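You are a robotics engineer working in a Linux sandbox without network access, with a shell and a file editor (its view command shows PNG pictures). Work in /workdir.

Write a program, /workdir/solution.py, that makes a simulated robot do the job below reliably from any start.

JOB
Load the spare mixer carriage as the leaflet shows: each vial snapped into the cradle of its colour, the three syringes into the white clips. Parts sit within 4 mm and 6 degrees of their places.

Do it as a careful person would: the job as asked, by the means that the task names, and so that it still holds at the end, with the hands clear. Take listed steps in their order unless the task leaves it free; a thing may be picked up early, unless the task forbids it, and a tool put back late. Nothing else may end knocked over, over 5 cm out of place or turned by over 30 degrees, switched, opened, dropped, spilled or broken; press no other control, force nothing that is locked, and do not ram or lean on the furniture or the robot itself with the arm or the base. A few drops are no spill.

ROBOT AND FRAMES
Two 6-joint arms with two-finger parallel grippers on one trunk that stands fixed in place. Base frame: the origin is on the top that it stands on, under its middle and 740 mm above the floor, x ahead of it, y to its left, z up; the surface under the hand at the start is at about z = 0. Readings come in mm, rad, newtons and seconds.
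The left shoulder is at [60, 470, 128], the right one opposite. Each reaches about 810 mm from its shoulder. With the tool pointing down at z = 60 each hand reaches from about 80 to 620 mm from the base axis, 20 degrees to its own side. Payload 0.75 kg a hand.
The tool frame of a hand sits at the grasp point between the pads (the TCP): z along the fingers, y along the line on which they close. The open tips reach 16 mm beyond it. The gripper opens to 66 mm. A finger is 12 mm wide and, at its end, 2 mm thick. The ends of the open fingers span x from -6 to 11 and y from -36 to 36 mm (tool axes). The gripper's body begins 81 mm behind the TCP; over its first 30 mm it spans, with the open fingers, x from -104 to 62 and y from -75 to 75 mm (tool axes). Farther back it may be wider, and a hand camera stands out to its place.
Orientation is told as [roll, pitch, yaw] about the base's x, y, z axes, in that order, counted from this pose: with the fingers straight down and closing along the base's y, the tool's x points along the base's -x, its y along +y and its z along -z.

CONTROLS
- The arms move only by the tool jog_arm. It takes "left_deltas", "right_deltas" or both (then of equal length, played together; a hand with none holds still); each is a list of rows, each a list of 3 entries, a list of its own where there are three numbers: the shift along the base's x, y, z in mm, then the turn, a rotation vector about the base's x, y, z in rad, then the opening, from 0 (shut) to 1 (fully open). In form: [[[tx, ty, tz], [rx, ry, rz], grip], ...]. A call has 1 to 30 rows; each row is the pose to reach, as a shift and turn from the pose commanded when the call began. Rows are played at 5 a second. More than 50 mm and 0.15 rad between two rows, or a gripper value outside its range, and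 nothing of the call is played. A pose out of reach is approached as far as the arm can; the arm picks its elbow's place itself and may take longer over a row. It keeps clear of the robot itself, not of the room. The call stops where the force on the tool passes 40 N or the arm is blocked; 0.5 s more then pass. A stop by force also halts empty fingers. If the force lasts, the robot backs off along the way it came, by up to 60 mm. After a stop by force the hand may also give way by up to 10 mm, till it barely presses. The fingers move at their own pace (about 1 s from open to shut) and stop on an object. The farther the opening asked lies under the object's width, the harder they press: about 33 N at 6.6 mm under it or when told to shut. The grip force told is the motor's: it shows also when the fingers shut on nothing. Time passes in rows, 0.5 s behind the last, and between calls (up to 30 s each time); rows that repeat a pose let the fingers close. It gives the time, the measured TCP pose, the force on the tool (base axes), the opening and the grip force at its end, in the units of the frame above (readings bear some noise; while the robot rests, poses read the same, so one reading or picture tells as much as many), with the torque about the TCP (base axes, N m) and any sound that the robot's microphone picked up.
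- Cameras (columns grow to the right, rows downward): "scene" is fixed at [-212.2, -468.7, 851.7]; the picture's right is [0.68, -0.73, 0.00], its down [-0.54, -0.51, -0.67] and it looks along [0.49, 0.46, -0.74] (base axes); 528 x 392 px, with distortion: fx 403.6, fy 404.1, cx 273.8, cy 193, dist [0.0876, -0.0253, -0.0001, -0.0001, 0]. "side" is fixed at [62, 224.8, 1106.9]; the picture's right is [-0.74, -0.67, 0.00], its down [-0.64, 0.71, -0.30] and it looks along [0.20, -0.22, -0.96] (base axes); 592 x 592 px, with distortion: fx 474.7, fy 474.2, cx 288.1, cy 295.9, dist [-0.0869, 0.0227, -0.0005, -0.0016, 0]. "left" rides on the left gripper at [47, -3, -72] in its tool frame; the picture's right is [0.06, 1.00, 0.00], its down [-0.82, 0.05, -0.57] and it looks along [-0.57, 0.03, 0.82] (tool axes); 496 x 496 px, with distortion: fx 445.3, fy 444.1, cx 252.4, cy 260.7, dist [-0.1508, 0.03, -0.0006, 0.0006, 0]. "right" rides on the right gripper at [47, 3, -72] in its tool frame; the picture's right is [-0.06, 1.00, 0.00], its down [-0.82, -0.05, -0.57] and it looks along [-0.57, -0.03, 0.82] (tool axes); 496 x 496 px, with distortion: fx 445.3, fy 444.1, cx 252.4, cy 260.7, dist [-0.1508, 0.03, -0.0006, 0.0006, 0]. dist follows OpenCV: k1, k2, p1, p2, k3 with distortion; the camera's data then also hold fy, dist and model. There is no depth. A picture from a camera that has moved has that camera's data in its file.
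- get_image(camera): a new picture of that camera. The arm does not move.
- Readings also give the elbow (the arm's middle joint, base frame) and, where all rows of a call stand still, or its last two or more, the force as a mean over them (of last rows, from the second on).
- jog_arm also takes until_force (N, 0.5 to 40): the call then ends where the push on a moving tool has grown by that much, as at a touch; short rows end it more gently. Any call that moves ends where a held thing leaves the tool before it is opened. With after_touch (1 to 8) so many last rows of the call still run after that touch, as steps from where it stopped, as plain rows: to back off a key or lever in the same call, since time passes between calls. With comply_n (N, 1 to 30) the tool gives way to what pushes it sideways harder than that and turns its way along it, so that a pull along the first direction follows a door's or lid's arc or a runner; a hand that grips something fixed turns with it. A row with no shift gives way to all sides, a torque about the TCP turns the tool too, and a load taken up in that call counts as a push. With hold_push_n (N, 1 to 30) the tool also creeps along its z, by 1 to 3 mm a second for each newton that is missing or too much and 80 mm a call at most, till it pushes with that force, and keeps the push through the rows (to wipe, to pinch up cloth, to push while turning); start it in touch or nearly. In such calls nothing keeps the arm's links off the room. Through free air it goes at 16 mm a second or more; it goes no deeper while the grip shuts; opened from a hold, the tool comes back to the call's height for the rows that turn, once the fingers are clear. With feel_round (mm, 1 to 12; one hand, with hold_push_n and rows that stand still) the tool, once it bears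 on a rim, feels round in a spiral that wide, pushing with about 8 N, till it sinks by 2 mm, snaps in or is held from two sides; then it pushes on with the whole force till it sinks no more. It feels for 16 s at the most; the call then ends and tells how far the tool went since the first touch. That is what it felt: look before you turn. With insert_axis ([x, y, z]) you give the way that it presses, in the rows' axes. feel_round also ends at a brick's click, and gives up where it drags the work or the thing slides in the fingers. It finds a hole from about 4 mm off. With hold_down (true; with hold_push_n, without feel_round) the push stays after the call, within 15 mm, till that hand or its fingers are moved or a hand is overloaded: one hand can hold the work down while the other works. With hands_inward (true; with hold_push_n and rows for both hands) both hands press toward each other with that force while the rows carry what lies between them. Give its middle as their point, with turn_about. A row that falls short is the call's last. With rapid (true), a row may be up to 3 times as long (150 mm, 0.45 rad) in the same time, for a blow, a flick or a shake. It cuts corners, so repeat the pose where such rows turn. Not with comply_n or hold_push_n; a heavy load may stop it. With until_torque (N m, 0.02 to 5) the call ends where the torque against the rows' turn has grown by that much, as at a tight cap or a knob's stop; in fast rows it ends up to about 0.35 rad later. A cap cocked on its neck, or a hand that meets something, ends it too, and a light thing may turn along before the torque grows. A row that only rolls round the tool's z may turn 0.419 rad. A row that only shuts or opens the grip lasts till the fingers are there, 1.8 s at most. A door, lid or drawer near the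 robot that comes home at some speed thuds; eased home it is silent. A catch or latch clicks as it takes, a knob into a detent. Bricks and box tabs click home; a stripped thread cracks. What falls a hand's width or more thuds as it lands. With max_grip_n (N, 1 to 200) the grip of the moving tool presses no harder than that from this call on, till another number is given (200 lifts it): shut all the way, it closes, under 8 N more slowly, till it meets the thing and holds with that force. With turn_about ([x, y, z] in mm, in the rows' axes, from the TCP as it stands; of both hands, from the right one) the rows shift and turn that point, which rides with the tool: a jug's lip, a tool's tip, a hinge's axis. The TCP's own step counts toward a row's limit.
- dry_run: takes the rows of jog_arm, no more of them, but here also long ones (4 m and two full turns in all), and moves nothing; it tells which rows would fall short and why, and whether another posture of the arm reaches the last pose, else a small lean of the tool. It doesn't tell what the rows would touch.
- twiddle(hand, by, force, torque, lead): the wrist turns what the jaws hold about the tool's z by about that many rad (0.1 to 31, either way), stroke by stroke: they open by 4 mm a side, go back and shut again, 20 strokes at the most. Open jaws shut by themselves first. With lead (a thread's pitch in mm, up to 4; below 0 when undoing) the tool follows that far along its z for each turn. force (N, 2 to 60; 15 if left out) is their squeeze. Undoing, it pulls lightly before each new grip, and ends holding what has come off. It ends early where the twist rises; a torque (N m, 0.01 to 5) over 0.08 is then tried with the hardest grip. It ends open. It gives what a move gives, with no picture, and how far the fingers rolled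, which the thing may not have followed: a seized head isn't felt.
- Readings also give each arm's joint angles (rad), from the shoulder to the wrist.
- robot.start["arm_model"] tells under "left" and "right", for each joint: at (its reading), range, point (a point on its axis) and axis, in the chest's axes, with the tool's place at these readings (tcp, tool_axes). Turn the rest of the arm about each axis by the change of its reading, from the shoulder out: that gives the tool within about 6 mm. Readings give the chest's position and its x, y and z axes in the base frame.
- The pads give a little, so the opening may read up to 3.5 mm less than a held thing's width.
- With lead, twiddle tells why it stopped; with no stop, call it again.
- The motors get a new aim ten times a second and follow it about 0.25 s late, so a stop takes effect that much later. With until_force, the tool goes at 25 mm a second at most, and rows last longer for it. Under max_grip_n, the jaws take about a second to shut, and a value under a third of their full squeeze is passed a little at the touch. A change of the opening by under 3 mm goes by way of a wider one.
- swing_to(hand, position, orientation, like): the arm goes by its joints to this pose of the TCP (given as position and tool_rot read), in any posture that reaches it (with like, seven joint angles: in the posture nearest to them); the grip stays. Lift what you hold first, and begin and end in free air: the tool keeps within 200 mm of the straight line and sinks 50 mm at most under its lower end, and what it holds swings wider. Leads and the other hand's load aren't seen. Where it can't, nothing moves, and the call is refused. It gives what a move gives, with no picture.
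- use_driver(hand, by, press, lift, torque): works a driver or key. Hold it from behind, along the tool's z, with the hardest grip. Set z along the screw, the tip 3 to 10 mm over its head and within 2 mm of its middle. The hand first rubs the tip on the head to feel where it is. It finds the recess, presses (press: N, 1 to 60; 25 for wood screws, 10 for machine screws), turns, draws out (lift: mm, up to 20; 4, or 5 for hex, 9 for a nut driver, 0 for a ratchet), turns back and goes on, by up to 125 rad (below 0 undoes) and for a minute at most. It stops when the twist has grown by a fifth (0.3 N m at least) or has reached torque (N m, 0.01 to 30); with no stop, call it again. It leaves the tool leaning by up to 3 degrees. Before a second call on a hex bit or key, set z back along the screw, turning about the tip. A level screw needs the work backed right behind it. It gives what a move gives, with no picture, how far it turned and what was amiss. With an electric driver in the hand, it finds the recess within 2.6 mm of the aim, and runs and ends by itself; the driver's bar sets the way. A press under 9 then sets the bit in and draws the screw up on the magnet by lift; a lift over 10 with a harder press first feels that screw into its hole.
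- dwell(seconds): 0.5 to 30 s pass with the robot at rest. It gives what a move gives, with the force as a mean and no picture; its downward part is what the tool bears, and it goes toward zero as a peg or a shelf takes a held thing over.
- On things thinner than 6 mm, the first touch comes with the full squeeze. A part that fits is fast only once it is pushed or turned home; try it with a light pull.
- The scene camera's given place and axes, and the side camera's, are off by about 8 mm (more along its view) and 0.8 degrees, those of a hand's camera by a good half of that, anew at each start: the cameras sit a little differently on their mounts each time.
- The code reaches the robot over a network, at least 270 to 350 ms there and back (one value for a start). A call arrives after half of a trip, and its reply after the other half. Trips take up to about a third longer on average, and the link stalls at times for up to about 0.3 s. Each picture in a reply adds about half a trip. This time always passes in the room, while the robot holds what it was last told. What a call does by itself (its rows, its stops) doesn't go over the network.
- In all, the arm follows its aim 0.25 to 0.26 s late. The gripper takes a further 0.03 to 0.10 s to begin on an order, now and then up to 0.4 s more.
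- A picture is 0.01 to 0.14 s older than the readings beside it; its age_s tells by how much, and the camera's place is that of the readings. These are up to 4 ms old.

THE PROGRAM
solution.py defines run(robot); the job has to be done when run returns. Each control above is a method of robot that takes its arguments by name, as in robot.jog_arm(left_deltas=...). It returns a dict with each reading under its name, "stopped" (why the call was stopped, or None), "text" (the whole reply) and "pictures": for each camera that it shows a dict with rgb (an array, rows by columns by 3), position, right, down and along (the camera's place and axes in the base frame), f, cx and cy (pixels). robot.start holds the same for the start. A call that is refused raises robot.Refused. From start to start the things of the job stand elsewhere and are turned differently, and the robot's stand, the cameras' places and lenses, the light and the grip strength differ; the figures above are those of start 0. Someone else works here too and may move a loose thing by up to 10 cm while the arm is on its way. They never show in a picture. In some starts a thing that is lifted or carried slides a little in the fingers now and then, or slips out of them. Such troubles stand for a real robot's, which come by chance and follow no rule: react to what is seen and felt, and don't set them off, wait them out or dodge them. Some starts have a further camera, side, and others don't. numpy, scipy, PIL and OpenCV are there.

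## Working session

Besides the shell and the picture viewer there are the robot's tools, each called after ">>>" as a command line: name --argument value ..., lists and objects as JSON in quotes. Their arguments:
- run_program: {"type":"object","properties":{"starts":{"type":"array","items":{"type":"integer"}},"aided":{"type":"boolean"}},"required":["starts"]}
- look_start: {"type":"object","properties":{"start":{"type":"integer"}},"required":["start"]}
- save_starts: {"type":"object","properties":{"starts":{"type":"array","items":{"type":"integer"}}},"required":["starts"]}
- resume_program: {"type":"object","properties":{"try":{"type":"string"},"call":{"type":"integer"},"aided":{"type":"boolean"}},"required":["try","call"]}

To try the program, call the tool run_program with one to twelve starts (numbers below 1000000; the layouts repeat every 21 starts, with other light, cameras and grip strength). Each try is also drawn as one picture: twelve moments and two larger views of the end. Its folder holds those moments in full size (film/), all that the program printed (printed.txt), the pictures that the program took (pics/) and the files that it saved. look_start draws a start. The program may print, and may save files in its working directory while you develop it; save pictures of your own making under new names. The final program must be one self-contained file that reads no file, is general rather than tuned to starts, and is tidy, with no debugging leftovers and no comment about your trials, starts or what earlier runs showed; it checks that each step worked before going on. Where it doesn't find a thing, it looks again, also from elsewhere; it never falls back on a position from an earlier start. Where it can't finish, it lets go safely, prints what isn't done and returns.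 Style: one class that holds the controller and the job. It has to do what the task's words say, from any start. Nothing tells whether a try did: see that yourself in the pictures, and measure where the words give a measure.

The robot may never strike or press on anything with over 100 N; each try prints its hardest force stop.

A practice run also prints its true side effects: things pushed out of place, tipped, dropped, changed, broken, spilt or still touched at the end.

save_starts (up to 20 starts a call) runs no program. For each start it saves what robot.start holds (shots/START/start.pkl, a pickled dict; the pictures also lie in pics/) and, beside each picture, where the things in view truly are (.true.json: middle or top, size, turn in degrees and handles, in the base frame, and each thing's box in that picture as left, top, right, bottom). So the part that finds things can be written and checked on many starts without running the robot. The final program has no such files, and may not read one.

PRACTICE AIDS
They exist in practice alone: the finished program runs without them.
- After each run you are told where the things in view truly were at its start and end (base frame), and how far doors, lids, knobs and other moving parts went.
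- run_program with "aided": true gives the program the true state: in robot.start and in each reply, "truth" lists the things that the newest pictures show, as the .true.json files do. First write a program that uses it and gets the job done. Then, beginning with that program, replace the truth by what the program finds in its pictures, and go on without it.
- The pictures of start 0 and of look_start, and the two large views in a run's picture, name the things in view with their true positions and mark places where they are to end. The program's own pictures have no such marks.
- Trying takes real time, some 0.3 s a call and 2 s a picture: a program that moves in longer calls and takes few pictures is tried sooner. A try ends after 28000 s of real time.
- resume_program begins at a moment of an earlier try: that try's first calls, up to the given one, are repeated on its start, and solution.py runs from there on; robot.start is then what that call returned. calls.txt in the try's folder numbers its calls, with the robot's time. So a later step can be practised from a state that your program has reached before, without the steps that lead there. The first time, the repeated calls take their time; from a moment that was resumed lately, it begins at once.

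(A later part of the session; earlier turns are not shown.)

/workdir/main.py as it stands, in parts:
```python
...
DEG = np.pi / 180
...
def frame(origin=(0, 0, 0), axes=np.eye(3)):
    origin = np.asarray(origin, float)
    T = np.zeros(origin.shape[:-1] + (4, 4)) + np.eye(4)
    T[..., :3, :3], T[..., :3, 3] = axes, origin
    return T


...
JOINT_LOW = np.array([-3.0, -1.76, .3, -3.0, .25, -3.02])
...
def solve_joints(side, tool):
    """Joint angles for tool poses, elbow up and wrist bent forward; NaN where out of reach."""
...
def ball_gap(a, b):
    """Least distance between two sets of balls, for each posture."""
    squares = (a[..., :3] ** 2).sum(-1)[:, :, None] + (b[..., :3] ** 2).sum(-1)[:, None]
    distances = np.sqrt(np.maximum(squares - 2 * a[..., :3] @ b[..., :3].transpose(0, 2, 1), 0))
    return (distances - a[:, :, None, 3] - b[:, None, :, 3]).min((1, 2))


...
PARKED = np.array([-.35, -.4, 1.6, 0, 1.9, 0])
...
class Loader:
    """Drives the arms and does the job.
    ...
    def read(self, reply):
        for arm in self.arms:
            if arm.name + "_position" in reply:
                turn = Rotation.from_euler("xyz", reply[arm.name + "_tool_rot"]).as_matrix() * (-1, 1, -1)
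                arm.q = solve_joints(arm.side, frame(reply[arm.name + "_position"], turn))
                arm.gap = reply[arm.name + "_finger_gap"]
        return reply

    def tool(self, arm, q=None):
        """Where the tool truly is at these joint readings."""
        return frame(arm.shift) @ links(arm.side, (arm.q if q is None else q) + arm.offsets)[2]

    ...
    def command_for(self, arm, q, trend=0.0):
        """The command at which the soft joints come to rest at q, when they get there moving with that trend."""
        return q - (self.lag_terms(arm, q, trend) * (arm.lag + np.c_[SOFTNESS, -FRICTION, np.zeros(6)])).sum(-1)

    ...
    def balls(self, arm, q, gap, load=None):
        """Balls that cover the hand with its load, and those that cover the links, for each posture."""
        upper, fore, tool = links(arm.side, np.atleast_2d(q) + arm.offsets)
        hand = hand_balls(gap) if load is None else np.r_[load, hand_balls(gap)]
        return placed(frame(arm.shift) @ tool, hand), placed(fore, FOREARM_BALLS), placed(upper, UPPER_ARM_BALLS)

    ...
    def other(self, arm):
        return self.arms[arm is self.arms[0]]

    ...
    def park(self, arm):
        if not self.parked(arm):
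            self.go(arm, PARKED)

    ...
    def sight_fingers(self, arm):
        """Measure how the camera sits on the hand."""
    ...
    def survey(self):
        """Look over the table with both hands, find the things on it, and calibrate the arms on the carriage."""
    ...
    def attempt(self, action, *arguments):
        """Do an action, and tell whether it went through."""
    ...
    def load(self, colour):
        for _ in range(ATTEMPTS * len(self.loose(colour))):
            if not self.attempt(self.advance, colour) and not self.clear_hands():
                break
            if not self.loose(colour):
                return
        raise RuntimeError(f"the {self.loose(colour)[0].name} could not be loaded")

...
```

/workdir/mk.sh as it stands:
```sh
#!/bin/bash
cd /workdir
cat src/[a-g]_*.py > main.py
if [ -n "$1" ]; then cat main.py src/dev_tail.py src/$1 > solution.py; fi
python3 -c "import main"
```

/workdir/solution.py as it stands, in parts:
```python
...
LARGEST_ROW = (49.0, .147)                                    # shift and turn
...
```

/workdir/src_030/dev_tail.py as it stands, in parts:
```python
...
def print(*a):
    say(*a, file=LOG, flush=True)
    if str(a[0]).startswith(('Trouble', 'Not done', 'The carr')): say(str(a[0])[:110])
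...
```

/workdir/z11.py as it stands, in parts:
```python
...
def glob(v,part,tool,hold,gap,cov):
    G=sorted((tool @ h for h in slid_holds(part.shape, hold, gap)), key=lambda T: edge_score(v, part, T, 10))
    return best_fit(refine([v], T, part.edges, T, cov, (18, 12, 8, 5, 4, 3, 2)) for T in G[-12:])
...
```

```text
truly, at the start (base frame, mm): green-capped vial middle [270.0, 397.0, 55.0], turned -177.0 degrees; yellow-capped vial middle [499.0, -12.0, 55.0], turned -154.0 degrees; red-capped vial middle [481.0, 235.0, 55.0], turned -22.0 degrees; blue-capped vial middle [429.0, 561.0, 55.0], turned 72.0 degrees; diluent syringe middle [524.0, -124.0, 9.0], turned -113.0 degrees; diluent syringe middle [505.0, -263.0, 9.0], turned -103.0 degrees; diluent syringe middle [292.0, -377.0, 9.0], turned -103.0 degrees; carriage second clip right jaw middle [353.0, -124.0, 68.0], turned to -0.0 degrees (shut 0.0, open 14.0); carriage third clip left jaw middle [353.0, -154.0, 68.0], turned to -0.0 degrees (shut 0.0, open 14.0); carriage second clip left jaw middle [353.0, -104.0, 68.0], turned to -0.0 degrees (shut 0.0, open 14.0); carriage third clip right jaw middle [353.0, -174.0, 68.0], turned to -0.0 degrees (shut 0.0, open 14.0); carriage first clip right jaw middle [353.0, -74.0, 68.0], turned to -0.0 degrees (shut 0.0, open 14.0); carriage first clip left jaw middle [353.0, -54.0, 68.0], turned to -0.0 degrees (shut 0.0, open 14.0); blue cradle right clip middle [416.0, -25.0, 82.0], turned to -0.0 degrees (shut 0.0, open 14.0); blue cradle left clip middle [416.0, 29.0, 82.0], turned to -0.0 degrees (shut 0.0, open 14.0); red cradle left clip middle [416.0, 106.0, 82.0], turned to -0.0 degrees (shut 0.0, open 14.0)
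truly, at the end (base frame, mm): green-capped vial middle [377.0, 233.0, 75.0], turned 90.0 degrees; yellow-capped vial middle [377.0, 156.0, 74.0], turned -90.0 degrees; red-capped vial middle [376.0, 79.0, 75.0], turned -90.0 degrees; blue-capped vial middle [377.0, 2.0, 74.0], turned 90.0 degrees; diluent syringe middle [384.0, -64.0, 71.0], turned -90.0 degrees; diluent syringe middle [384.0, -114.0, 71.0], turned -90.0 degrees; diluent syringe middle [384.0, -164.0, 71.0], turned -90.0 degrees; green cradle left clip middle [416.0, 260.0, 82.0], turned to -0.0 degrees (shut 0.0, open 14.0); green cradle right clip middle [416.0, 206.0, 82.0], turned to -0.0 degrees (shut 0.0, open 14.0)
truly, parts that move: carriage second clip right jaw turns from 0 (shut) to 14 (open) degrees: -0 at the start, -0 to 0.6 on the way, -0 at the end; carriage third clip left jaw turns from 0 (shut) to 14 (open) degrees: -0 at the start, -0 to 0.7 on the way, -0 at the end; carriage second clip left jaw turns from 0 (shut) to 14 (open) degrees: -0 at the start, -0 to -0 on the way, -0 at the end; carriage third clip right jaw turns from 0 (shut) to 14 (open) degrees: -0 at the start, -0 to 0.8 on the way, -0 at the end; carriage first clip right jaw turns from 0 (shut) to 14 (open) degrees: -0 at the start, -0 to 2.7 on the way, -0 at the end; carriage first clip left jaw turns from 0 (shut) to 14 (open) degrees: -0 at the start, -0 to 3.5 on the way, -0 at the end; blue cradle right clip turns from 0 (shut) to 14 (open) degrees: -0 at the start, -0 to 6.5 on the way, -0 at the end; blue cradle left clip turns from 0 (shut) to 14 (open) degrees: -0 at the start, -0 to 6.1 on the way, -0 at the end
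The carriage is loaded.

start 735016: the program ran to its end; ended at 860 s after 360 calls; force stops 0; side effects: none; picture: runs/031_start735016/film.png
truly, at the start (base frame, mm): green-capped vial middle [494.0, 186.0, 55.0], turned -143.0 degrees; yellow-capped vial middle [205.0, -1.0, 55.0], turned -99.0 degrees; red-capped vial middle [292.0, 225.0, 55.0], turned -141.0 degrees; blue-capped vial middle [212.0, 101.0, 55.0], turned 116.0 degrees; diluent syringe middle [209.0, -368.0, 9.0], turned -110.0 degrees; diluent syringe middle [433.0, -444.0, 9.0], turned -113.0 degrees; diluent syringe middle [254.0, -472.0, 9.0], turned -95.0 degrees; green cradle right clip middle [366.0, 56.0, 82.0], turned to -0.0 degrees (shut 0.0, open 14.0); yellow cradle left clip middle [366.0, 33.0, 82.0], turned to -0.0 degrees (shut 0.0, open 14.0); green cradle left clip middle [366.0, 110.0, 82.0], turned to -0.0 degrees (shut 0.0, open 14.0); yellow cradle right clip middle [366.0, -21.0, 82.0], turned to -0.0 degrees (shut 0.0, open 14.0); red cradle left clip middle [366.0, -44.0, 82.0], turned to -0.0 degrees (shut 0.0, open 14.0); red cradle right clip middle [366.0, -98.0, 82.0], turned to -0.0 degrees (shut 0.0, open 14.0); blue cradle left clip middle [366.0, -121.0, 82.0], turned to -0.0 degrees (shut 0.0, open 14.0); carriage second clip right jaw middle [303.0, -274.0, 68.0], turned to -0.0 degrees (shut 0.0, open 14.0); carriage third clip left jaw middle [303.0, -304.0, 68.0], turned to -0.0 degrees (shut 0.0, open 14.0)
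truly, at the end (base frame, mm): green-capped vial middle [327.0, 83.0, 74.0], turned 90.0 degrees; yellow-capped vial middle [326.0, 6.0, 74.0], turned 90.0 degrees; red-capped vial middle [326.0, -71.0, 74.0], turned 90.0 degrees; blue-capped vial middle [327.0, -148.0, 74.0], turned 90.0 degrees; diluent syringe middle [334.0, -264.0, 71.0], turned -90.0 degrees; diluent syringe middle [335.0, -214.0, 71.0], turned -90.0 degrees; diluent syringe middle [335.0, -314.0, 71.0], turned -90.0 degrees; carriage second clip left jaw middle [303.0, -254.0, 68.0], turned to -0.0 degrees (shut 0.0, open 14.0); carriage first clip left jaw middle [303.0, -204.0, 68.0], turned to -0.0 degrees (shut 0.0, open 14.0)
truly, parts that move: green cradle right clip turns from 0 (shut) to 14 (open) degrees: -0 at the start, -0 to 4.1 on the way, -0 at the end; yellow cradle left clip turns from 0 (shut) to 14 (open) degrees: -0 at the start, -0 to 7.5 on the way, -0 at the end; green cradle left clip turns from 0 (shut) to 14 (open) degrees: -0 at the start, -0 to 5.8 on the way, -0 at the end; yellow cradle right clip turns from 0 (shut) to 14 (open) degrees: -0 at the start, -0 to 4.9 on the way, -0 at the end; red cradle left clip turns from 0 (shut) to 14 (open) degrees: -0 at the start, -0 to 3.4 on the way, -0 at the end; red cradle right clip turns from 0 (shut) to 14 (open) degrees: -0 at the start, -0 to 6.2 on the way, -0 at the end; blue cradle left clip turns from 0 (shut) to 14 (open) degrees: -0 at the start, -0 to 4.7 on the way, -0 at the end; carriage second clip right jaw turns from 0 (shut) to 14 (open) degrees: -0 at the start, -0 to 0.6 on the way, -0 at the end
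Trouble: the blue vial has slid too far in the fingers
The carriage is loaded.
```

>>> save_starts --starts '[83]'

```text
shots/83: start.pkl, pics/000_scene.true.json, pics/000_right.true.json, pics/000_left.true.json, pics/000_side.true.json
```

```bash
cd /workdir; cat runs/031_start83/calls.txt; ls runs/031_start83/pics; python3 - <<'E'
import pickle
from main import *
s=pickle.load(open('shots/83/start.pkl','rb'))
for k,v in s.items():
    if k not in('pictures','arm_model','text','truth'): print(k,v)
class R:
    Refused=KeyError; start=s
l=Loader(R)
for a in l.arms: print(a.q)
E
```

```text
1 0.9 s swing_to
2 1.9 s swing_to
3 5.9 s jog_arm
000_left.json
000_left.png
000_right.json
000_right.png
000_scene.json
000_scene.png
000_side.json
000_side.png
stopped None
clock 0.0
left_position [277.0, 221.3, 317.4]
left_tool_rot [0.014, 0.012, 0.0]
left_wrist_force [-0.2, -0.3, -0.7]
left_ft_torque [0.04, -0.04, 0.01]
left_finger_gap 65.8
left_gripper_force 0.0
left_joint angles [0.853, -0.044, 0.0, 1.319, 0.002, 1.885, 0.852]
left_elbow [88.2, 435.8, 427.8]
right_position [348.4, -46.6, 244.1]
right_tool_rot [-0.018, 0.012, 0.009]
right_wrist_force [-1.2, -1.9, -0.6]
right_ft_torque [0.03, -0.03, 0.01]
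right_finger_gap 66.0
right_gripper_force 0.2
right_joint angles [0.972, 0.796, 0.0, 0.258, 0.002, 2.11, 0.963]
right_elbow [205.4, -257.5, 294.6]
chest position [0.1, 0.0, 128.2]
chest axes [[1.0, -0.0002, 0.0], [0.0002, 1.0, 0.0], [0.0, 0.0, 1.0]]
[ 8.53460594e-01 -4.29890051e-02  1.31996252e+00 -1.69596475e-04
  1.88305726e+00  8.53325977e-01]
[ 9.72991084e-01  7.93115969e-01  2.62541737e-01 -4.74790100e-04
  2.10756400e+00  9.63644704e-01]
```

View /workdir/runs/031_start83/film.png

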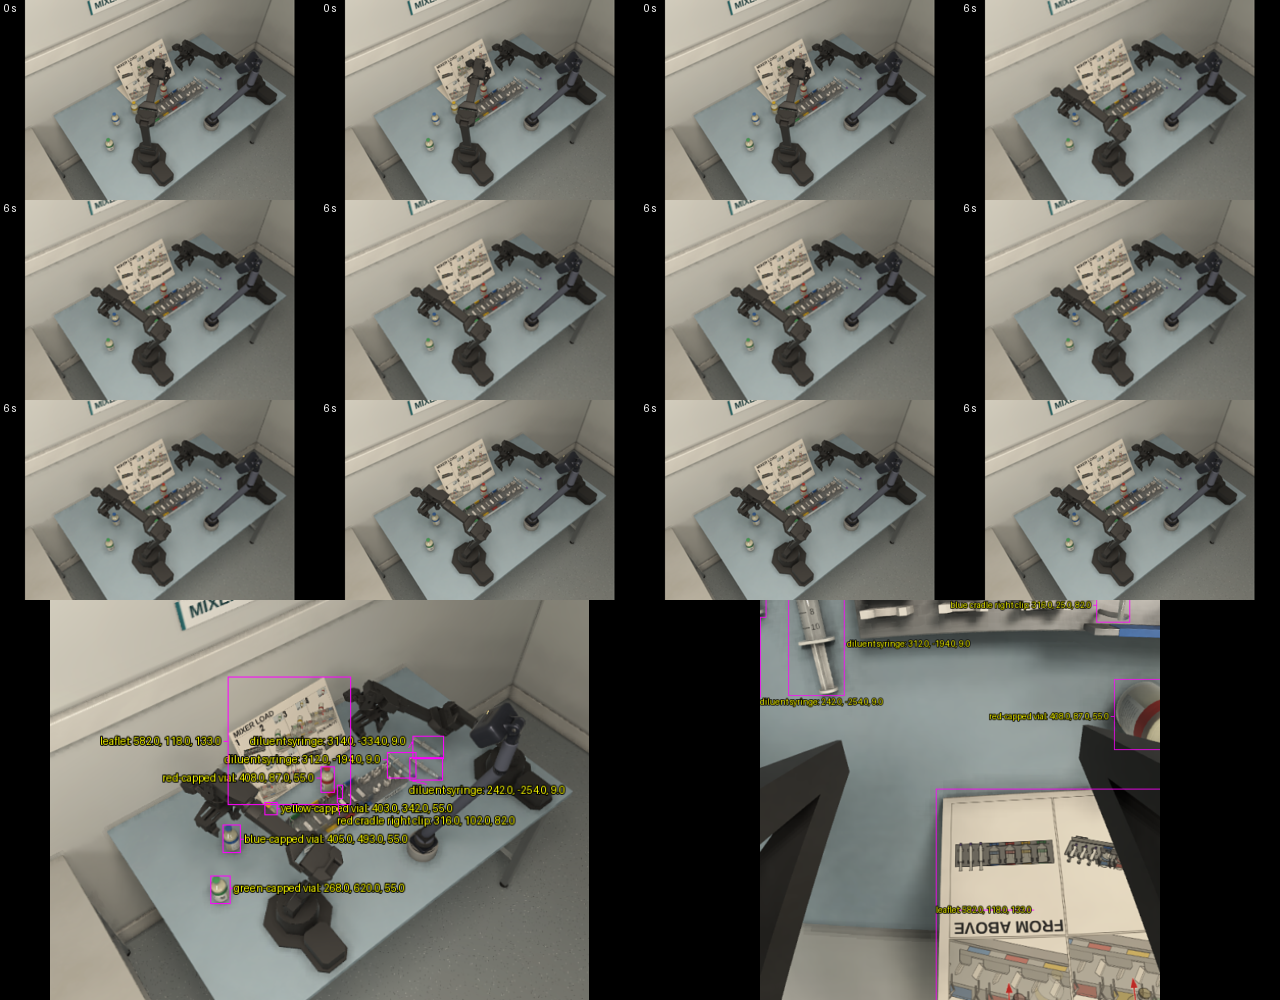

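>>> save_starts --starts '[104,125,146,167,188,209,230,251,272,293,102,123,144,165,186,207,228,249,270,291]'

```text
shots/104: start.pkl, pics/000_scene.true.json, pics/000_right.true.json, pics/000_left.true.json, pics/000_side.true.json
shots/125: start.pkl, pics/000_scene.true.json, pics/000_right.true.json, pics/000_left.true.json, pics/000_side.true.json
shots/146: start.pkl, pics/000_scene.true.json, pics/000_right.true.json, pics/000_left.true.json, pics/000_side.true.json
shots/167: start.pkl, pics/000_scene.true.json, pics/000_right.true.json, pics/000_left.true.json, pics/000_side.true.json
shots/188: start.pkl, pics/000_scene.true.json, pics/000_right.true.json, pics/000_left.true.json, pics/000_side.true.json
shots/209: start.pkl, pics/000_scene.true.json, pics/000_right.true.json, pics/000_left.true.json, pics/000_side.true.json
shots/230: start.pkl, pics/000_scene.true.json, pics/000_right.true.json, pics/000_left.true.json, pics/000_side.true.json
shots/251: start.pkl, pics/000_scene.true.json, pics/000_right.true.json, pics/000_left.true.json, pics/000_side.true.json
shots/272: start.pkl, pics/000_scene.true.json, pics/000_right.true.json, pics/000_left.true.json, pics/000_side.true.json
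shots/293: start.pkl, pics/000_scene.true.json, pics/000_right.true.json, pics/000_left.true.json, pics/000_side.true.json
shots/102: start.pkl, pics/000_scene.true.json, pics/000_right.true.json, pics/000_left.true.json, pics/000_side.true.json
shots/123: start.pkl, pics/000_scene.true.json, pics/000_right.true.json, pics/000_left.true.json, pics/000_side.true.json
shots/144: start.pkl, pics/000_scene.true.json, pics/000_right.true.json, pics/000_left.true.json, pics/000_side.true.json
shots/165: start.pkl, pics/000_scene.true.json, pics/000_right.true.json, pics/000_left.true.json, pics/000_side.true.json
shots/186: start.pkl, pics/000_scene.true.json, pics/000_right.true.json, pics/000_left.true.json, pics/000_side.true.json
shots/207: start.pkl, pics/000_scene.true.json, pics/000_right.true.json, pics/000_left.true.json, pics/000_side.true.json
shots/228: start.pkl, pics/000_scene.true.json, pics/000_right.true.json, pics/000_left.true.json, pics/000_side.true.json
shots/249: start.pkl, pics/000_scene.true.json, pics/000_right.true.json, pics/000_left.true.json, pics/000_side.true.json
shots/270: start.pkl, pics/000_scene.true.json, pics/000_right.true.json, pics/000_left.true.json, pics/000_side.true.json
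shots/291: start.pkl, pics/000_scene.true.json, pics/000_right.true.json, pics/000_left.true.json, pics/000_side.true.json
```

>>> save_starts --starts '[1050,1051,1052,1053,1054,1055,1056,1057,1058,1059,1060,1061,1062,1063,1064,1065,1066,1067,1085,1080]'

```text
shots/1050: start.pkl, pics/000_scene.true.json, pics/000_right.true.json, pics/000_left.true.json, pics/000_side.true.json
shots/1051: start.pkl, pics/000_scene.true.json, pics/000_right.true.json, pics/000_left.true.json, pics/000_side.true.json
shots/1052: start.pkl, pics/000_scene.true.json, pics/000_right.true.json, pics/000_left.true.json, pics/000_side.true.json
shots/1053: start.pkl, pics/000_scene.true.json, pics/000_right.true.json, pics/000_left.true.json, pics/000_side.true.json
shots/1054: start.pkl, pics/000_scene.true.json, pics/000_right.true.json, pics/000_left.true.json, pics/000_side.true.json
shots/1055: start.pkl, pics/000_scene.true.json, pics/000_right.true.json, pics/000_left.true.json, pics/000_side.true.json
shots/1056: start.pkl, pics/000_scene.true.json, pics/000_right.true.json, pics/000_left.true.json, pics/000_side.true.json
shots/1057: start.pkl, pics/000_scene.true.json, pics/000_right.true.json, pics/000_left.true.json, pics/000_side.true.json
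shots/1058: start.pkl, pics/000_scene.true.json, pics/000_right.true.json, pics/000_left.true.json, pics/000_side.true.json
shots/1059: start.pkl, pics/000_scene.true.json, pics/000_right.true.json, pics/000_left.true.json, pics/000_side.true.json
shots/1060: start.pkl, pics/000_scene.true.json, pics/000_right.true.json, pics/000_left.true.json, pics/000_side.true.json
shots/1061: start.pkl, pics/000_scene.true.json, pics/000_right.true.json, pics/000_left.true.json, pics/000_side.true.json
shots/1062: start.pkl, pics/000_scene.true.json, pics/000_right.true.json, pics/000_left.true.json, pics/000_side.true.json
shots/1063: start.pkl, pics/000_scene.true.json, pics/000_right.true.json, pics/000_left.true.json, pics/000_side.true.json
shots/1064: start.pkl, pics/000_scene.true.json, pics/000_right.true.json, pics/000_left.true.json, pics/000_side.true.json
shots/1065: start.pkl, pics/000_scene.true.json, pics/000_right.true.json, pics/000_left.true.json, pics/000_side.true.json
shots/1066: start.pkl, pics/000_scene.true.json, pics/000_right.true.json, pics/000_left.true.json, pics/000_side.true.json
shots/1067: start.pkl, pics/000_scene.true.json, pics/000_right.true.json, pics/000_left.true.json, pics/000_side.true.json
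shots/1085: start.pkl, pics/000_scene.true.json, pics/000_right.true.json, pics/000_left.true.json, pics/000_side.true.json
shots/1080: start.pkl, pics/000_scene.true.json, pics/000_right.true.json, pics/000_left.true.json, pics/000_side.true.json
```

```bash
cd /workdir; cat > sp.py <<'E'
import pickle,glob,sys
from main import *
rows=[]
for f in glob.glob('shots/*/start.pkl'):
    n=int(f.split('/')[1]); s=pickle.load(open(f,'rb'))
    rows.append((s['right_joint angles'][3],n,n%21,s['right_position'],s['left_position'],s['left_joint angles'][3],s['right_joint angles'][5],np.abs(s['right_tool_rot']).max(),np.abs(s['left_tool_rot']).max()))
rows.sort()
print(len(rows))
for r in rows[:10]+rows[-3:]: print(*r)
for k in (3,4): P=np.array([r[k] for r in rows]); print(P.min(0),P.max(0),P.std(0).round())
print('left elbow',min(r[5] for r in rows),max(r[5] for r in rows),'rot',max(r[7] for r in rows),max(r[8] for r in rows))
E
python3 sp.py; python3 - <<'E'
import pickle
from main import *
s=pickle.load(open('/workdir/shots/83/start.pkl','rb'))
m=s['arm_model']['right']; print([j['range'] for j in m['joints']] if 'joints' in m else m)
turn=Rotation.from_euler("xyz", s["right_tool_rot"]).as_matrix()*(-1,1,-1)
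for d in (0,.2,.4,.6): print(d,solve_joints(1,frame(np.add(s['right_position'],(.56*d,.83*d,0)),turn)).round(3))
E
```

```text
61
0.258 83 20 [348.4, -46.6, 244.1] [277.0, 221.3, 317.4] 1.319 2.11 0.018 0.014
0.429 1067 17 [348.5, -51.4, 242.9] [300.9, 187.3, 284.5] 1.288 2.026 0.017 0.016
0.52 125 20 [347.1, -56.3, 243.0] [288.8, 205.5, 304.2] 1.299 1.984 0.019 0.016
0.578 1064 14 [346.6, -60.3, 243.2] [306.2, 176.3, 245.2] 1.395 1.958 0.017 0.016
0.642 1085 14 [345.6, -65.2, 243.3] [307.9, 174.0, 287.9] 1.203 1.93 0.017 0.016
0.796 14 14 [281.0, -58.8, 264.4] [298.6, 189.6, 279.6] 1.326 1.908 0.018 0.014
0.819 188 20 [338.4, -98.3, 264.0] [294.2, 197.7, 278.6] 1.37 1.901 0.016 0.014
0.85 230 20 [340.8, -86.9, 243.2] [301.9, 184.5, 273.6] 1.323 1.845 0.017 0.016
0.866 0 0 [340.3, -89.4, 243.5] [297.1, 192.6, 305.8] 1.223 1.84 0.019 0.014
0.867 17 17 [276.3, -83.2, 284.8] [284.7, 211.3, 312.4] 1.29 1.925 0.017 0.016
1.62 1056 6 [394.9, -471.2, 237.1] [351.0, 227.4, 244.9] 1.414 1.611 0.021 0.016
1.621 6 6 [395.0, -471.3, 236.8] [306.1, 177.3, 244.6] 1.398 1.611 0.021 0.016
1.627 7 7 [339.8, -304.8, 246.2] [377.3, 647.4, 232.0] 1.522 1.634 0.015 0.024
[ 274.2 -471.5  236.8] [395.9 -46.6 325.4] [ 31. 114.  22.]
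[271.   13.2 230.9] [395.8 694.  317.4] [ 31. 159.  21.]
left elbow 0.38 1.67 rot 0.021 0.025
{'at': [0.9725, 0.79552, 0.0, 0.25779, 0.00105, 2.11063, 0.96325], 'range': [[-3.05433, 3.05433], [-1.81514, 1.22173], [0.0, 0.0], [0.03491, 3.10669], [-3.05433, 3.05433], [-1.8326, 2.19911], [-3.05433, 3.05433]], 'point': [[60.0, -470.0, -48.0], [60.0, -470.0, 0.0], [60.0, -470.0, 0.0], [204.2, -258.5, 167.5], [302.1, -114.9, 266.4], [351.0, -43.0, 315.8], [349.6, -44.9, 211.1]], 'axis': [[0.0, 0.0, 1.0], [-0.8263, 0.5632, 0.0], [0.0, 0.0, 0.0], [-0.8263, 0.5632, 0.0], [0.4895, 0.7182, 0.4946], [-0.8266, 0.5628, 0.001], [-0.0134, -0.0181, -0.9997]], 'slides': [False, False, False, False, False, False, False], 'tcp': [348.4, -46.7, 116.2], 'tool_axes': [[-0.9999, -0.009, 0.0128], [-0.0093, 0.9998, -0.0179], [-0.0126, -0.018, -0.9998]]}
0 [ 0.973  0.793  0.263 -0.     2.108  0.964]
0.2 [ 0.973  0.803  0.243 -0.     2.117  0.964]
0.4 [0.973   nan   nan   nan   nan   nan]
0.6 [0.973   nan   nan   nan   nan   nan]
```

```bash
cd /workdir; cp -r src src_031; cat > rp.py <<'E'
import glob
def rep(old, new):
    hits = [p for p in sorted(glob.glob('src/[a-g]_*.py')) if old in open(p).read()]; assert len(hits) == 1, (old, hits)
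    s = open(hits[0]).read(); assert s.count(old) == 1; open(hits[0], 'w').write(s.replace(old, new))
E
python3 - <<'E'
from rp import rep
rep('''    def read(self, reply):
''', '''    def read(self, reply):
        """Take in the readings. The tool's pose gives the joints more finely, except with a nearly straight elbow."""
''')
rep('''                arm.q = solve_joints(arm.side, frame(reply[arm.name + "_position"], turn))
''', '''                solved = solve_joints(arm.side, frame(reply[arm.name + "_position"], turn))
                told = np.delete(reply[arm.name + "_joint angles"], 2)
                arm.q = solved if np.abs(solved - told).max() < 3 * DEG else told
''')
rep('''    def sync(self, arm):
        """Give the arm a known command at the place where it is."""
        q = self.command_for(arm, arm.q)
''', '''    def sync(self, arm, least_bend=JOINT_LOW[2]):
        """Give the arm a known command at the place where it is, drawing it in if its elbow is straighter than that."""
        q = self.command_for(arm, arm.q + np.multiply(max(least_bend - arm.q[2], 0), (0, -.5, 1, 0, -.5, 0)))
''')
rep('''        for arm in self.arms:
            self.sync(arm)
''', '''        for arm in self.arms:
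            self.sync(arm, least_bend=.6)
''')
rep('''        self.survey()
        for _ in range(3):
''', '''        for _ in range(3):
''')
rep('''        self.attempt(self.load_all)
''', '''        if any(self.attempt(self.survey) for _ in range(3)):
            self.attempt(self.load_all)
''')
E
./mk.sh; cp main.py solution.py; awk 'length>120' solution.py | wc -l
cat > t6.py <<'E'
# start phase on all saved starts and on synthetic start poses; finger sighting on the start pictures
import pickle,glob
from main import *
class K(Loader):
    def sync(s,arm,least_bend=.3): arm.q=arm.q+np.multiply(max(least_bend-arm.q[2],0),(0,-.5,1,0,-.5,0))
    def follow(s,arm,path,*a,**k):
        path=np.vstack([arm.q,path]); q=np.vstack([np.linspace(a,b,30) for a,b in zip(path,path[1:])]); o=s.other(arm)
        g=ball_gap(np.concatenate(s.balls(arm,q,66),1),np.concatenate(s.balls(o,o.q,66),1)); z=s.tool(arm,q)[:,2,3]
        s.log.append((g.min(),g[0],z.min(),s.tool(arm,q)[:,0,3].max())); arm.q=path[-1]
    def snap(s,arm): return Bag(picture=s.robot.start['pictures'][arm.name])
def mk(s):
    class R: Refused=KeyError; start=s
    l=K(R); l.log=[]; return l
def go(l):
    for a in l.arms: l.sync(a,.6)
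    for a in l.arms: l.park(a)
L=[];miss=[];low=[]
for f in glob.glob('shots/*/start.pkl'):
    s=pickle.load(open(f,'rb')); l=mk(s)
    if l.arms[0].q[2]<.7: low.append((f.split('/')[1],l.arms[0].q[2].round(2),s['left_position']))
    for a in l.arms:
        l.sight_fingers(a)
        if not a.finger_fits: miss.append((f,a.name))
    go(l); L+=l.log
L=np.array(L); print('saved: gap min',L[:,0].min().round(),'closing',(L[:,0]-L[:,1]).min().round(),'z',L[:,2].min().round(),'x',L[:,3].max().round(),'finger misses',miss,'low left',low)
rng=np.random.default_rng(1); bad=0;n=0
for _ in range(600):
    l=mk(s); a=l.arms[rng.integers(2)]; l.other(a).q=PARKED.copy()
    p=(rng.uniform(240,440),-a.side*rng.uniform(-20,760),rng.uniform(215,340)); q=solve_joints(a.side,frame(p,np.diag([-1.,1,-1])))
    if np.isnan(q).any(): continue
    a.q=q; n+=1
    try: go(l)
    except Exception as e: bad+=1; print(a.name,np.round(p),e)
print(n,'synthetic, bad',bad)
E
python3 t6.py | tail
```

```text
0
saved: gap min 83.0 closing -43.0 z 231.0 x 426.0 finger misses [] low left [('5', np.float64(0.69), [346.0, 70.3, 243.4]), ('10', np.float64(0.63), [346.8, 65.5, 243.1]), ('16', np.float64(0.38), [287.6, 13.2, 243.3]), ('1066', np.float64(0.42), [287.3, 14.9, 243.4]), ('1', np.float64(0.43), [287.9, 15.6, 243.0])]
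532 synthetic, bad 0
```

>>> run_program --starts '[83,1067,1066,125]'

```text
start 83: the program ran to its end; ended at 744 s after 330 calls; force stops 0; side effects: none; picture: runs/035_start83/film.png
truly, at the start (base frame, mm): green-capped vial middle [268.0, 620.0, 55.0], turned 163.0 degrees; yellow-capped vial middle [403.0, 342.0, 55.0], turned 55.0 degrees; red-capped vial middle [408.0, 87.0, 55.0], turned 87.0 degrees; blue-capped vial middle [405.0, 493.0, 55.0], turned 3.0 degrees; diluent syringe middle [312.0, -194.0, 9.0], turned -88.0 degrees; diluent syringe middle [242.0, -254.0, 9.0], turned -83.0 degrees; diluent syringe middle [314.0, -334.0, 9.0], turned -83.0 degrees; blue cradle right clip middle [316.0, 25.0, 82.0], turned to -0.0 degrees (shut 0.0, open 14.0); blue cradle left clip middle [316.0, 79.0, 82.0], turned to -0.0 degrees (shut 0.0, open 14.0); red cradle right clip middle [316.0, 102.0, 82.0], turned to -0.0 degrees (shut 0.0, open 14.0); yellow cradle left clip middle [316.0, 233.0, 82.0], turned to -0.0 degrees (shut 0.0, open 14.0); yellow cradle right clip middle [316.0, 179.0, 82.0], turned to -0.0 degrees (shut 0.0, open 14.0); green cradle right clip middle [316.0, 256.0, 82.0], turned to -0.0 degrees (shut 0.0, open 14.0); red cradle left clip middle [316.0, 156.0, 82.0], turned to -0.0 degrees (shut 0.0, open 14.0); green cradle left clip middle [316.0, 310.0, 82.0], turned to -0.0 degrees (shut 0.0, open 14.0); leaflet middle [582.0, 118.0, 133.0], turned -86.0 degrees
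truly, at the end (base frame, mm): green-capped vial middle [277.0, 283.0, 74.0], turned 90.0 degrees; yellow-capped vial middle [277.0, 206.0, 74.0], turned -90.0 degrees; red-capped vial middle [277.0, 129.0, 75.0], turned 90.0 degrees; blue-capped vial middle [277.0, 52.0, 74.0], turned -90.0 degrees; diluent syringe middle [285.0, -114.0, 71.0], turned -89.0 degrees; diluent syringe middle [285.0, -64.0, 71.0], turned -90.0 degrees; diluent syringe middle [284.0, -14.0, 71.0], turned -90.0 degrees; green cradle left clip middle [316.0, 310.0, 82.0], turned to -0.0 degrees (shut 0.0, open 14.0); green cradle right clip middle [316.0, 256.0, 82.0], turned to -0.0 degrees (shut 0.0, open 14.0); yellow cradle left clip middle [316.0, 233.0, 82.0], turned to -0.0 degrees (shut 0.0, open 14.0)
truly, parts that move: blue cradle right clip turns from 0 (shut) to 14 (open) degrees: -0 at the start, -0 to 3.5 on the way, -0 at the end; blue cradle left clip turns from 0 (shut) to 14 (open) degrees: -0 at the start, -0 to 5.1 on the way, -0 at the end; red cradle right clip turns from 0 (shut) to 14 (open) degrees: -0 at the start, -0 to 5 on the way, -0 at the end; yellow cradle left clip turns from 0 (shut) to 14 (open) degrees: -0 at the start, -0 to 4.3 on the way, -0 at the end; yellow cradle right clip turns from 0 (shut) to 14 (open) degrees: -0 at the start, -0 to 3.6 on the way, -0 at the end; green cradle right clip turns from 0 (shut) to 14 (open) degrees: -0 at the start, -0 to 5.5 on the way, -0 at the end; red cradle left clip turns from 0 (shut) to 14 (open) degrees: -0 at the start, -0 to 6 on the way, -0 at the end; green cradle left clip turns from 0 (shut) to 14 (open) degrees: -0 at the start, -0 to 5.1 on the way, -0 at the end
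The carriage is loaded.

start 1067: the program ran to its end; ended at 785 s after 340 calls; force stops 0; side effects: none; picture: runs/035_start1067/film.png
truly, at the start (base frame, mm): green-capped vial middle [428.0, 431.0, 55.0], turned 11.0 degrees; yellow-capped vial middle [500.0, 347.0, 55.0], turned -144.0 degrees; red-capped vial middle [204.0, 422.0, 55.0], turned 87.0 degrees; blue-capped vial middle [277.0, 128.0, 55.0], turned -140.0 degrees; diluent syringe middle [264.0, -151.0, 9.0], turned -117.0 degrees; diluent syringe middle [413.0, -295.0, 9.0], turned -102.0 degrees; diluent syringe middle [366.0, -416.0, 9.0], turned -102.0 degrees; carriage first clip left jaw middle [353.0, -54.0, 68.0], turned to -0.0 degrees (shut 0.0, open 14.0); carriage first clip right jaw middle [353.0, -74.0, 68.0], turned to -0.0 degrees (shut 0.0, open 14.0); blue cradle right clip middle [416.0, -25.0, 82.0], turned to -0.0 degrees (shut 0.0, open 14.0); carriage second clip left jaw middle [353.0, -104.0, 68.0], turned to -0.0 degrees (shut 0.0, open 14.0); carriage second clip right jaw middle [353.0, -124.0, 68.0], turned to -0.0 degrees (shut 0.0, open 14.0); blue cradle left clip middle [416.0, 29.0, 82.0], turned to -0.0 degrees (shut 0.0, open 14.0); carriage third clip left jaw middle [353.0, -154.0, 68.0], turned to -0.0 degrees (shut 0.0, open 14.0); red cradle right clip middle [416.0, 52.0, 82.0], turned to -0.0 degrees (shut 0.0, open 14.0); carriage third clip right jaw middle [353.0, -174.0, 68.0], turned to -0.0 degrees (shut 0.0, open 14.0)
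truly, at the end (base frame, mm): green-capped vial middle [377.0, 233.0, 75.0], turned -90.0 degrees; yellow-capped vial middle [377.0, 156.0, 74.0], turned 90.0 degrees; red-capped vial middle [377.0, 79.0, 74.0], turned 90.0 degrees; blue-capped vial middle [377.0, 2.0, 74.0], turned 90.0 degrees; diluent syringe middle [385.0, -164.0, 71.0], turned -90.0 degrees; diluent syringe middle [385.0, -114.0, 71.0], turned -90.0 degrees; diluent syringe middle [386.0, -64.0, 71.0], turned -90.0 degrees; green cradle left clip middle [416.0, 260.0, 82.0], turned to -0.0 degrees (shut 0.0, open 14.0)
truly, parts that move: carriage first clip left jaw turns from 0 (shut) to 14 (open) degrees: -0 at the start, -0 to 1.1 on the way, -0 at the end; carriage first clip right jaw turns from 0 (shut) to 14 (open) degrees: -0 at the start, -0 to 1.2 on the way, -0 at the end; blue cradle right clip turns from 0 (shut) to 14 (open) degrees: -0 at the start, -0 to 3.5 on the way, -0 at the end; carriage second clip left jaw turns from 0 (shut) to 14 (open) degrees: -0 at the start, -0 to -0 on the way, -0 at the end; carriage second clip right jaw turns from 0 (shut) to 14 (open) degrees: -0 at the start, -0 to 0.6 on the way, -0 at the end; blue cradle left clip turns from 0 (shut) to 14 (open) degrees: -0 at the start, -0 to 4.4 on the way, -0 at the end; carriage third clip left jaw turns from 0 (shut) to 14 (open) degrees: -0 at the start, -0 to -0 on the way, -0 at the end; red cradle right clip turns from 0 (shut) to 14 (open) degrees: -0 at the start, -0 to 4.5 on the way, -0 at the end
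The carriage is loaded.

start 1066: the program ran to its end; ended at 746 s after 325 calls; force stops 0; side effects: none; picture: runs/035_start1066/film.png
truly, at the start (base frame, mm): green-capped vial middle [494.0, 186.0, 55.0], turned -143.0 degrees; yellow-capped vial middle [205.0, -1.0, 55.0], turned -99.0 degrees; red-capped vial middle [292.0, 225.0, 55.0], turned -141.0 degrees; blue-capped vial middle [212.0, 101.0, 55.0], turned 116.0 degrees; diluent syringe middle [209.0, -368.0, 9.0], turned -110.0 degrees; diluent syringe middle [433.0, -444.0, 9.0], turned -113.0 degrees; diluent syringe middle [254.0, -472.0, 9.0], turned -95.0 degrees; yellow cradle left clip middle [366.0, 33.0, 82.0], turned to -0.0 degrees (shut 0.0, open 14.0); green cradle right clip middle [366.0, 56.0, 82.0], turned to -0.0 degrees (shut 0.0, open 14.0); yellow cradle right clip middle [366.0, -21.0, 82.0], turned to -0.0 degrees (shut 0.0, open 14.0); red cradle left clip middle [366.0, -44.0, 82.0], turned to -0.0 degrees (shut 0.0, open 14.0); green cradle left clip middle [366.0, 110.0, 82.0], turned to -0.0 degrees (shut 0.0, open 14.0); red cradle right clip middle [366.0, -98.0, 82.0], turned to -0.0 degrees (shut 0.0, open 14.0); carriage third clip right jaw middle [303.0, -324.0, 68.0], turned to -0.0 degrees (shut 0.0, open 14.0); carriage third clip left jaw middle [303.0, -304.0, 68.0], turned to -0.0 degrees (shut 0.0, open 14.0); carriage second clip right jaw middle [303.0, -274.0, 68.0], turned to -0.0 degrees (shut 0.0, open 14.0)
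truly, at the end (base frame, mm): green-capped vial middle [327.0, 83.0, 75.0], turned 90.0 degrees; yellow-capped vial middle [327.0, 6.0, 74.0], turned 90.0 degrees; red-capped vial middle [327.0, -71.0, 74.0], turned 90.0 degrees; blue-capped vial middle [327.0, -148.0, 74.0], turned -90.0 degrees; diluent syringe middle [335.0, -264.0, 71.0], turned -90.0 degrees; diluent syringe middle [336.0, -214.0, 71.0], turned -90.0 degrees; diluent syringe middle [335.0, -314.0, 71.0], turned -89.0 degrees; carriage third clip right jaw middle [303.0, -324.0, 68.0], turned to -0.0 degrees (shut 0.0, open 14.0); carriage third clip left jaw middle [303.0, -304.0, 68.0], turned to -0.0 degrees (shut 0.0, open 14.0); carriage second clip right jaw middle [303.0, -274.0, 68.0], turned to -0.0 degrees (shut 0.0, open 14.0); carriage second clip left jaw middle [303.0, -254.0, 68.0], turned to -0.0 degrees (shut 0.0, open 14.0); carriage first clip right jaw middle [303.0, -224.0, 68.0], turned to -0.0 degrees (shut 0.0, open 14.0); carriage first clip left jaw middle [303.0, -204.0, 68.0], turned to -0.0 degrees (shut 0.0, open 14.0)
truly, parts that move: yellow cradle left clip turns from 0 (shut) to 14 (open) degrees: -0 at the start, -0 to 3.3 on the way, -0 at the end; green cradle right clip turns from 0 (shut) to 14 (open) degrees: -0 at the start, -0 to 4.7 on the way, -0 at the end; yellow cradle right clip turns from 0 (shut) to 14 (open) degrees: -0 at the start, -0 to 5.5 on the way, -0 at the end; red cradle left clip turns from 0 (shut) to 14 (open) degrees: -0 at the start, -0 to 7.2 on the way, -0 at the end; green cradle left clip turns from 0 (shut) to 14 (open) degrees: -0 at the start, -0 to 4.7 on the way, -0 at the end; red cradle right clip turns from 0 (shut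) to 14 (open) degrees: -0 at the start, -0 to 5.2 on the way, -0 at the end; carriage third clip right jaw turns from 0 (shut) to 14 (open) degrees: -0 at the start, -0 to 1.4 on the way, -0 at the end; carriage third clip left jaw turns from 0 (shut) to 14 (open) degrees: -0 at the start, -0 to 2.2 on the way, -0 at the end
The carriage is loaded.

start 125: the program ran to its end; ended at 729 s after 320 calls; force stops 0; side effects: none; picture: runs/035_start125/film.png
truly, at the start (base frame, mm): green-capped vial middle [268.0, 620.0, 55.0], turned 163.0 degrees; yellow-capped vial middle [403.0, 342.0, 55.0], turned 55.0 degrees; red-capped vial middle [408.0, 87.0, 55.0], turned 87.0 degrees; blue-capped vial middle [405.0, 493.0, 55.0], turned 3.0 degrees; diluent syringe middle [312.0, -194.0, 9.0], turned -88.0 degrees; diluent syringe middle [242.0, -254.0, 9.0], turned -83.0 degrees; diluent syringe middle [314.0, -334.0, 9.0], turned -83.0 degrees; blue cradle right clip middle [316.0, 25.0, 82.0], turned to -0.0 degrees (shut 0.0, open 14.0); carriage second clip left jaw middle [253.0, -54.0, 68.0], turned to -0.0 degrees (shut 0.0, open 14.0); carriage second clip right jaw middle [253.0, -74.0, 68.0], turned to -0.0 degrees (shut 0.0, open 14.0); carriage first clip right jaw middle [253.0, -24.0, 68.0], turned to -0.0 degrees (shut 0.0, open 14.0); carriage third clip left jaw middle [253.0, -104.0, 68.0], turned to -0.0 degrees (shut 0.0, open 14.0); carriage first clip left jaw middle [253.0, -4.0, 68.0], turned to -0.0 degrees (shut 0.0, open 14.0); carriage third clip right jaw middle [253.0, -124.0, 68.0], turned to -0.0 degrees (shut 0.0, open 14.0); blue cradle left clip middle [316.0, 79.0, 82.0], turned to -0.0 degrees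 (shut 0.0, open 14.0); yellow cradle right clip middle [316.0, 179.0, 82.0], turned to -0.0 degrees (shut 0.0, open 14.0)
truly, at the end (base frame, mm): green-capped vial middle [275.0, 283.0, 74.0], turned 90.0 degrees; yellow-capped vial middle [277.0, 206.0, 74.0], turned -90.0 degrees; red-capped vial middle [277.0, 129.0, 75.0], turned 90.0 degrees; blue-capped vial middle [277.0, 52.0, 74.0], turned -90.0 degrees; diluent syringe middle [286.0, -114.0, 71.0], turned -89.0 degrees; diluent syringe middle [284.0, -64.0, 71.0], turned -90.0 degrees; diluent syringe middle [284.0, -14.0, 71.0], turned -90.0 degrees; green cradle left clip middle [316.0, 310.0, 82.0], turned to -0.0 degrees (shut 0.0, open 14.0); green cradle right clip middle [316.0, 256.0, 82.0], turned to -0.0 degrees (shut 0.0, open 14.0); yellow cradle left clip middle [316.0, 233.0, 82.0], turned to -0.0 degrees (shut 0.0, open 14.0)
truly, parts that move: blue cradle right clip turns from 0 (shut) to 14 (open) degrees: -0 at the start, -0 to 5.8 on the way, -0 at the end; carriage second clip left jaw turns from 0 (shut) to 14 (open) degrees: -0 at the start, -0 to -0 on the way, -0 at the end; carriage second clip right jaw turns from 0 (shut) to 14 (open) degrees: -0 at the start, -0 to 1.4 on the way, -0 at the end; carriage first clip right jaw turns from 0 (shut) to 14 (open) degrees: -0 at the start, -0 to 1.8 on the way, -0 at the end; carriage third clip left jaw turns from 0 (shut) to 14 (open) degrees: -0 at the start, -0 to 3.7 on the way, -0 at the end; carriage first clip left jaw turns from 0 (shut) to 14 (open) degrees: -0 at the start, -0 to 0.6 on the way, -0 at the end; carriage third clip right jaw turns from 0 (shut) to 14 (open) degrees: -0 at the start, -0 to 3.3 on the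 way, -0 at the end; blue cradle left clip turns from 0 (shut) to 14 (open) degrees: -0 at the start, -0 to 4.8 on the way, -0 at the end
The carriage is loaded.
```

```bash
cd /workdir; cp solution.py keep_035.py; cp -r src src_035
python3 -c "print([(n,n%21) for n in [90210,137,512,7777,31415,271828,161803,999983,654321,20264,88888,424243]])"
```

```text
[(90210, 15), (137, 11), (512, 8), (7777, 7), (31415, 20), (271828, 4), (161803, 19), (999983, 5), (654321, 3), (20264, 20), (88888, 16), (424243, 1)]
```

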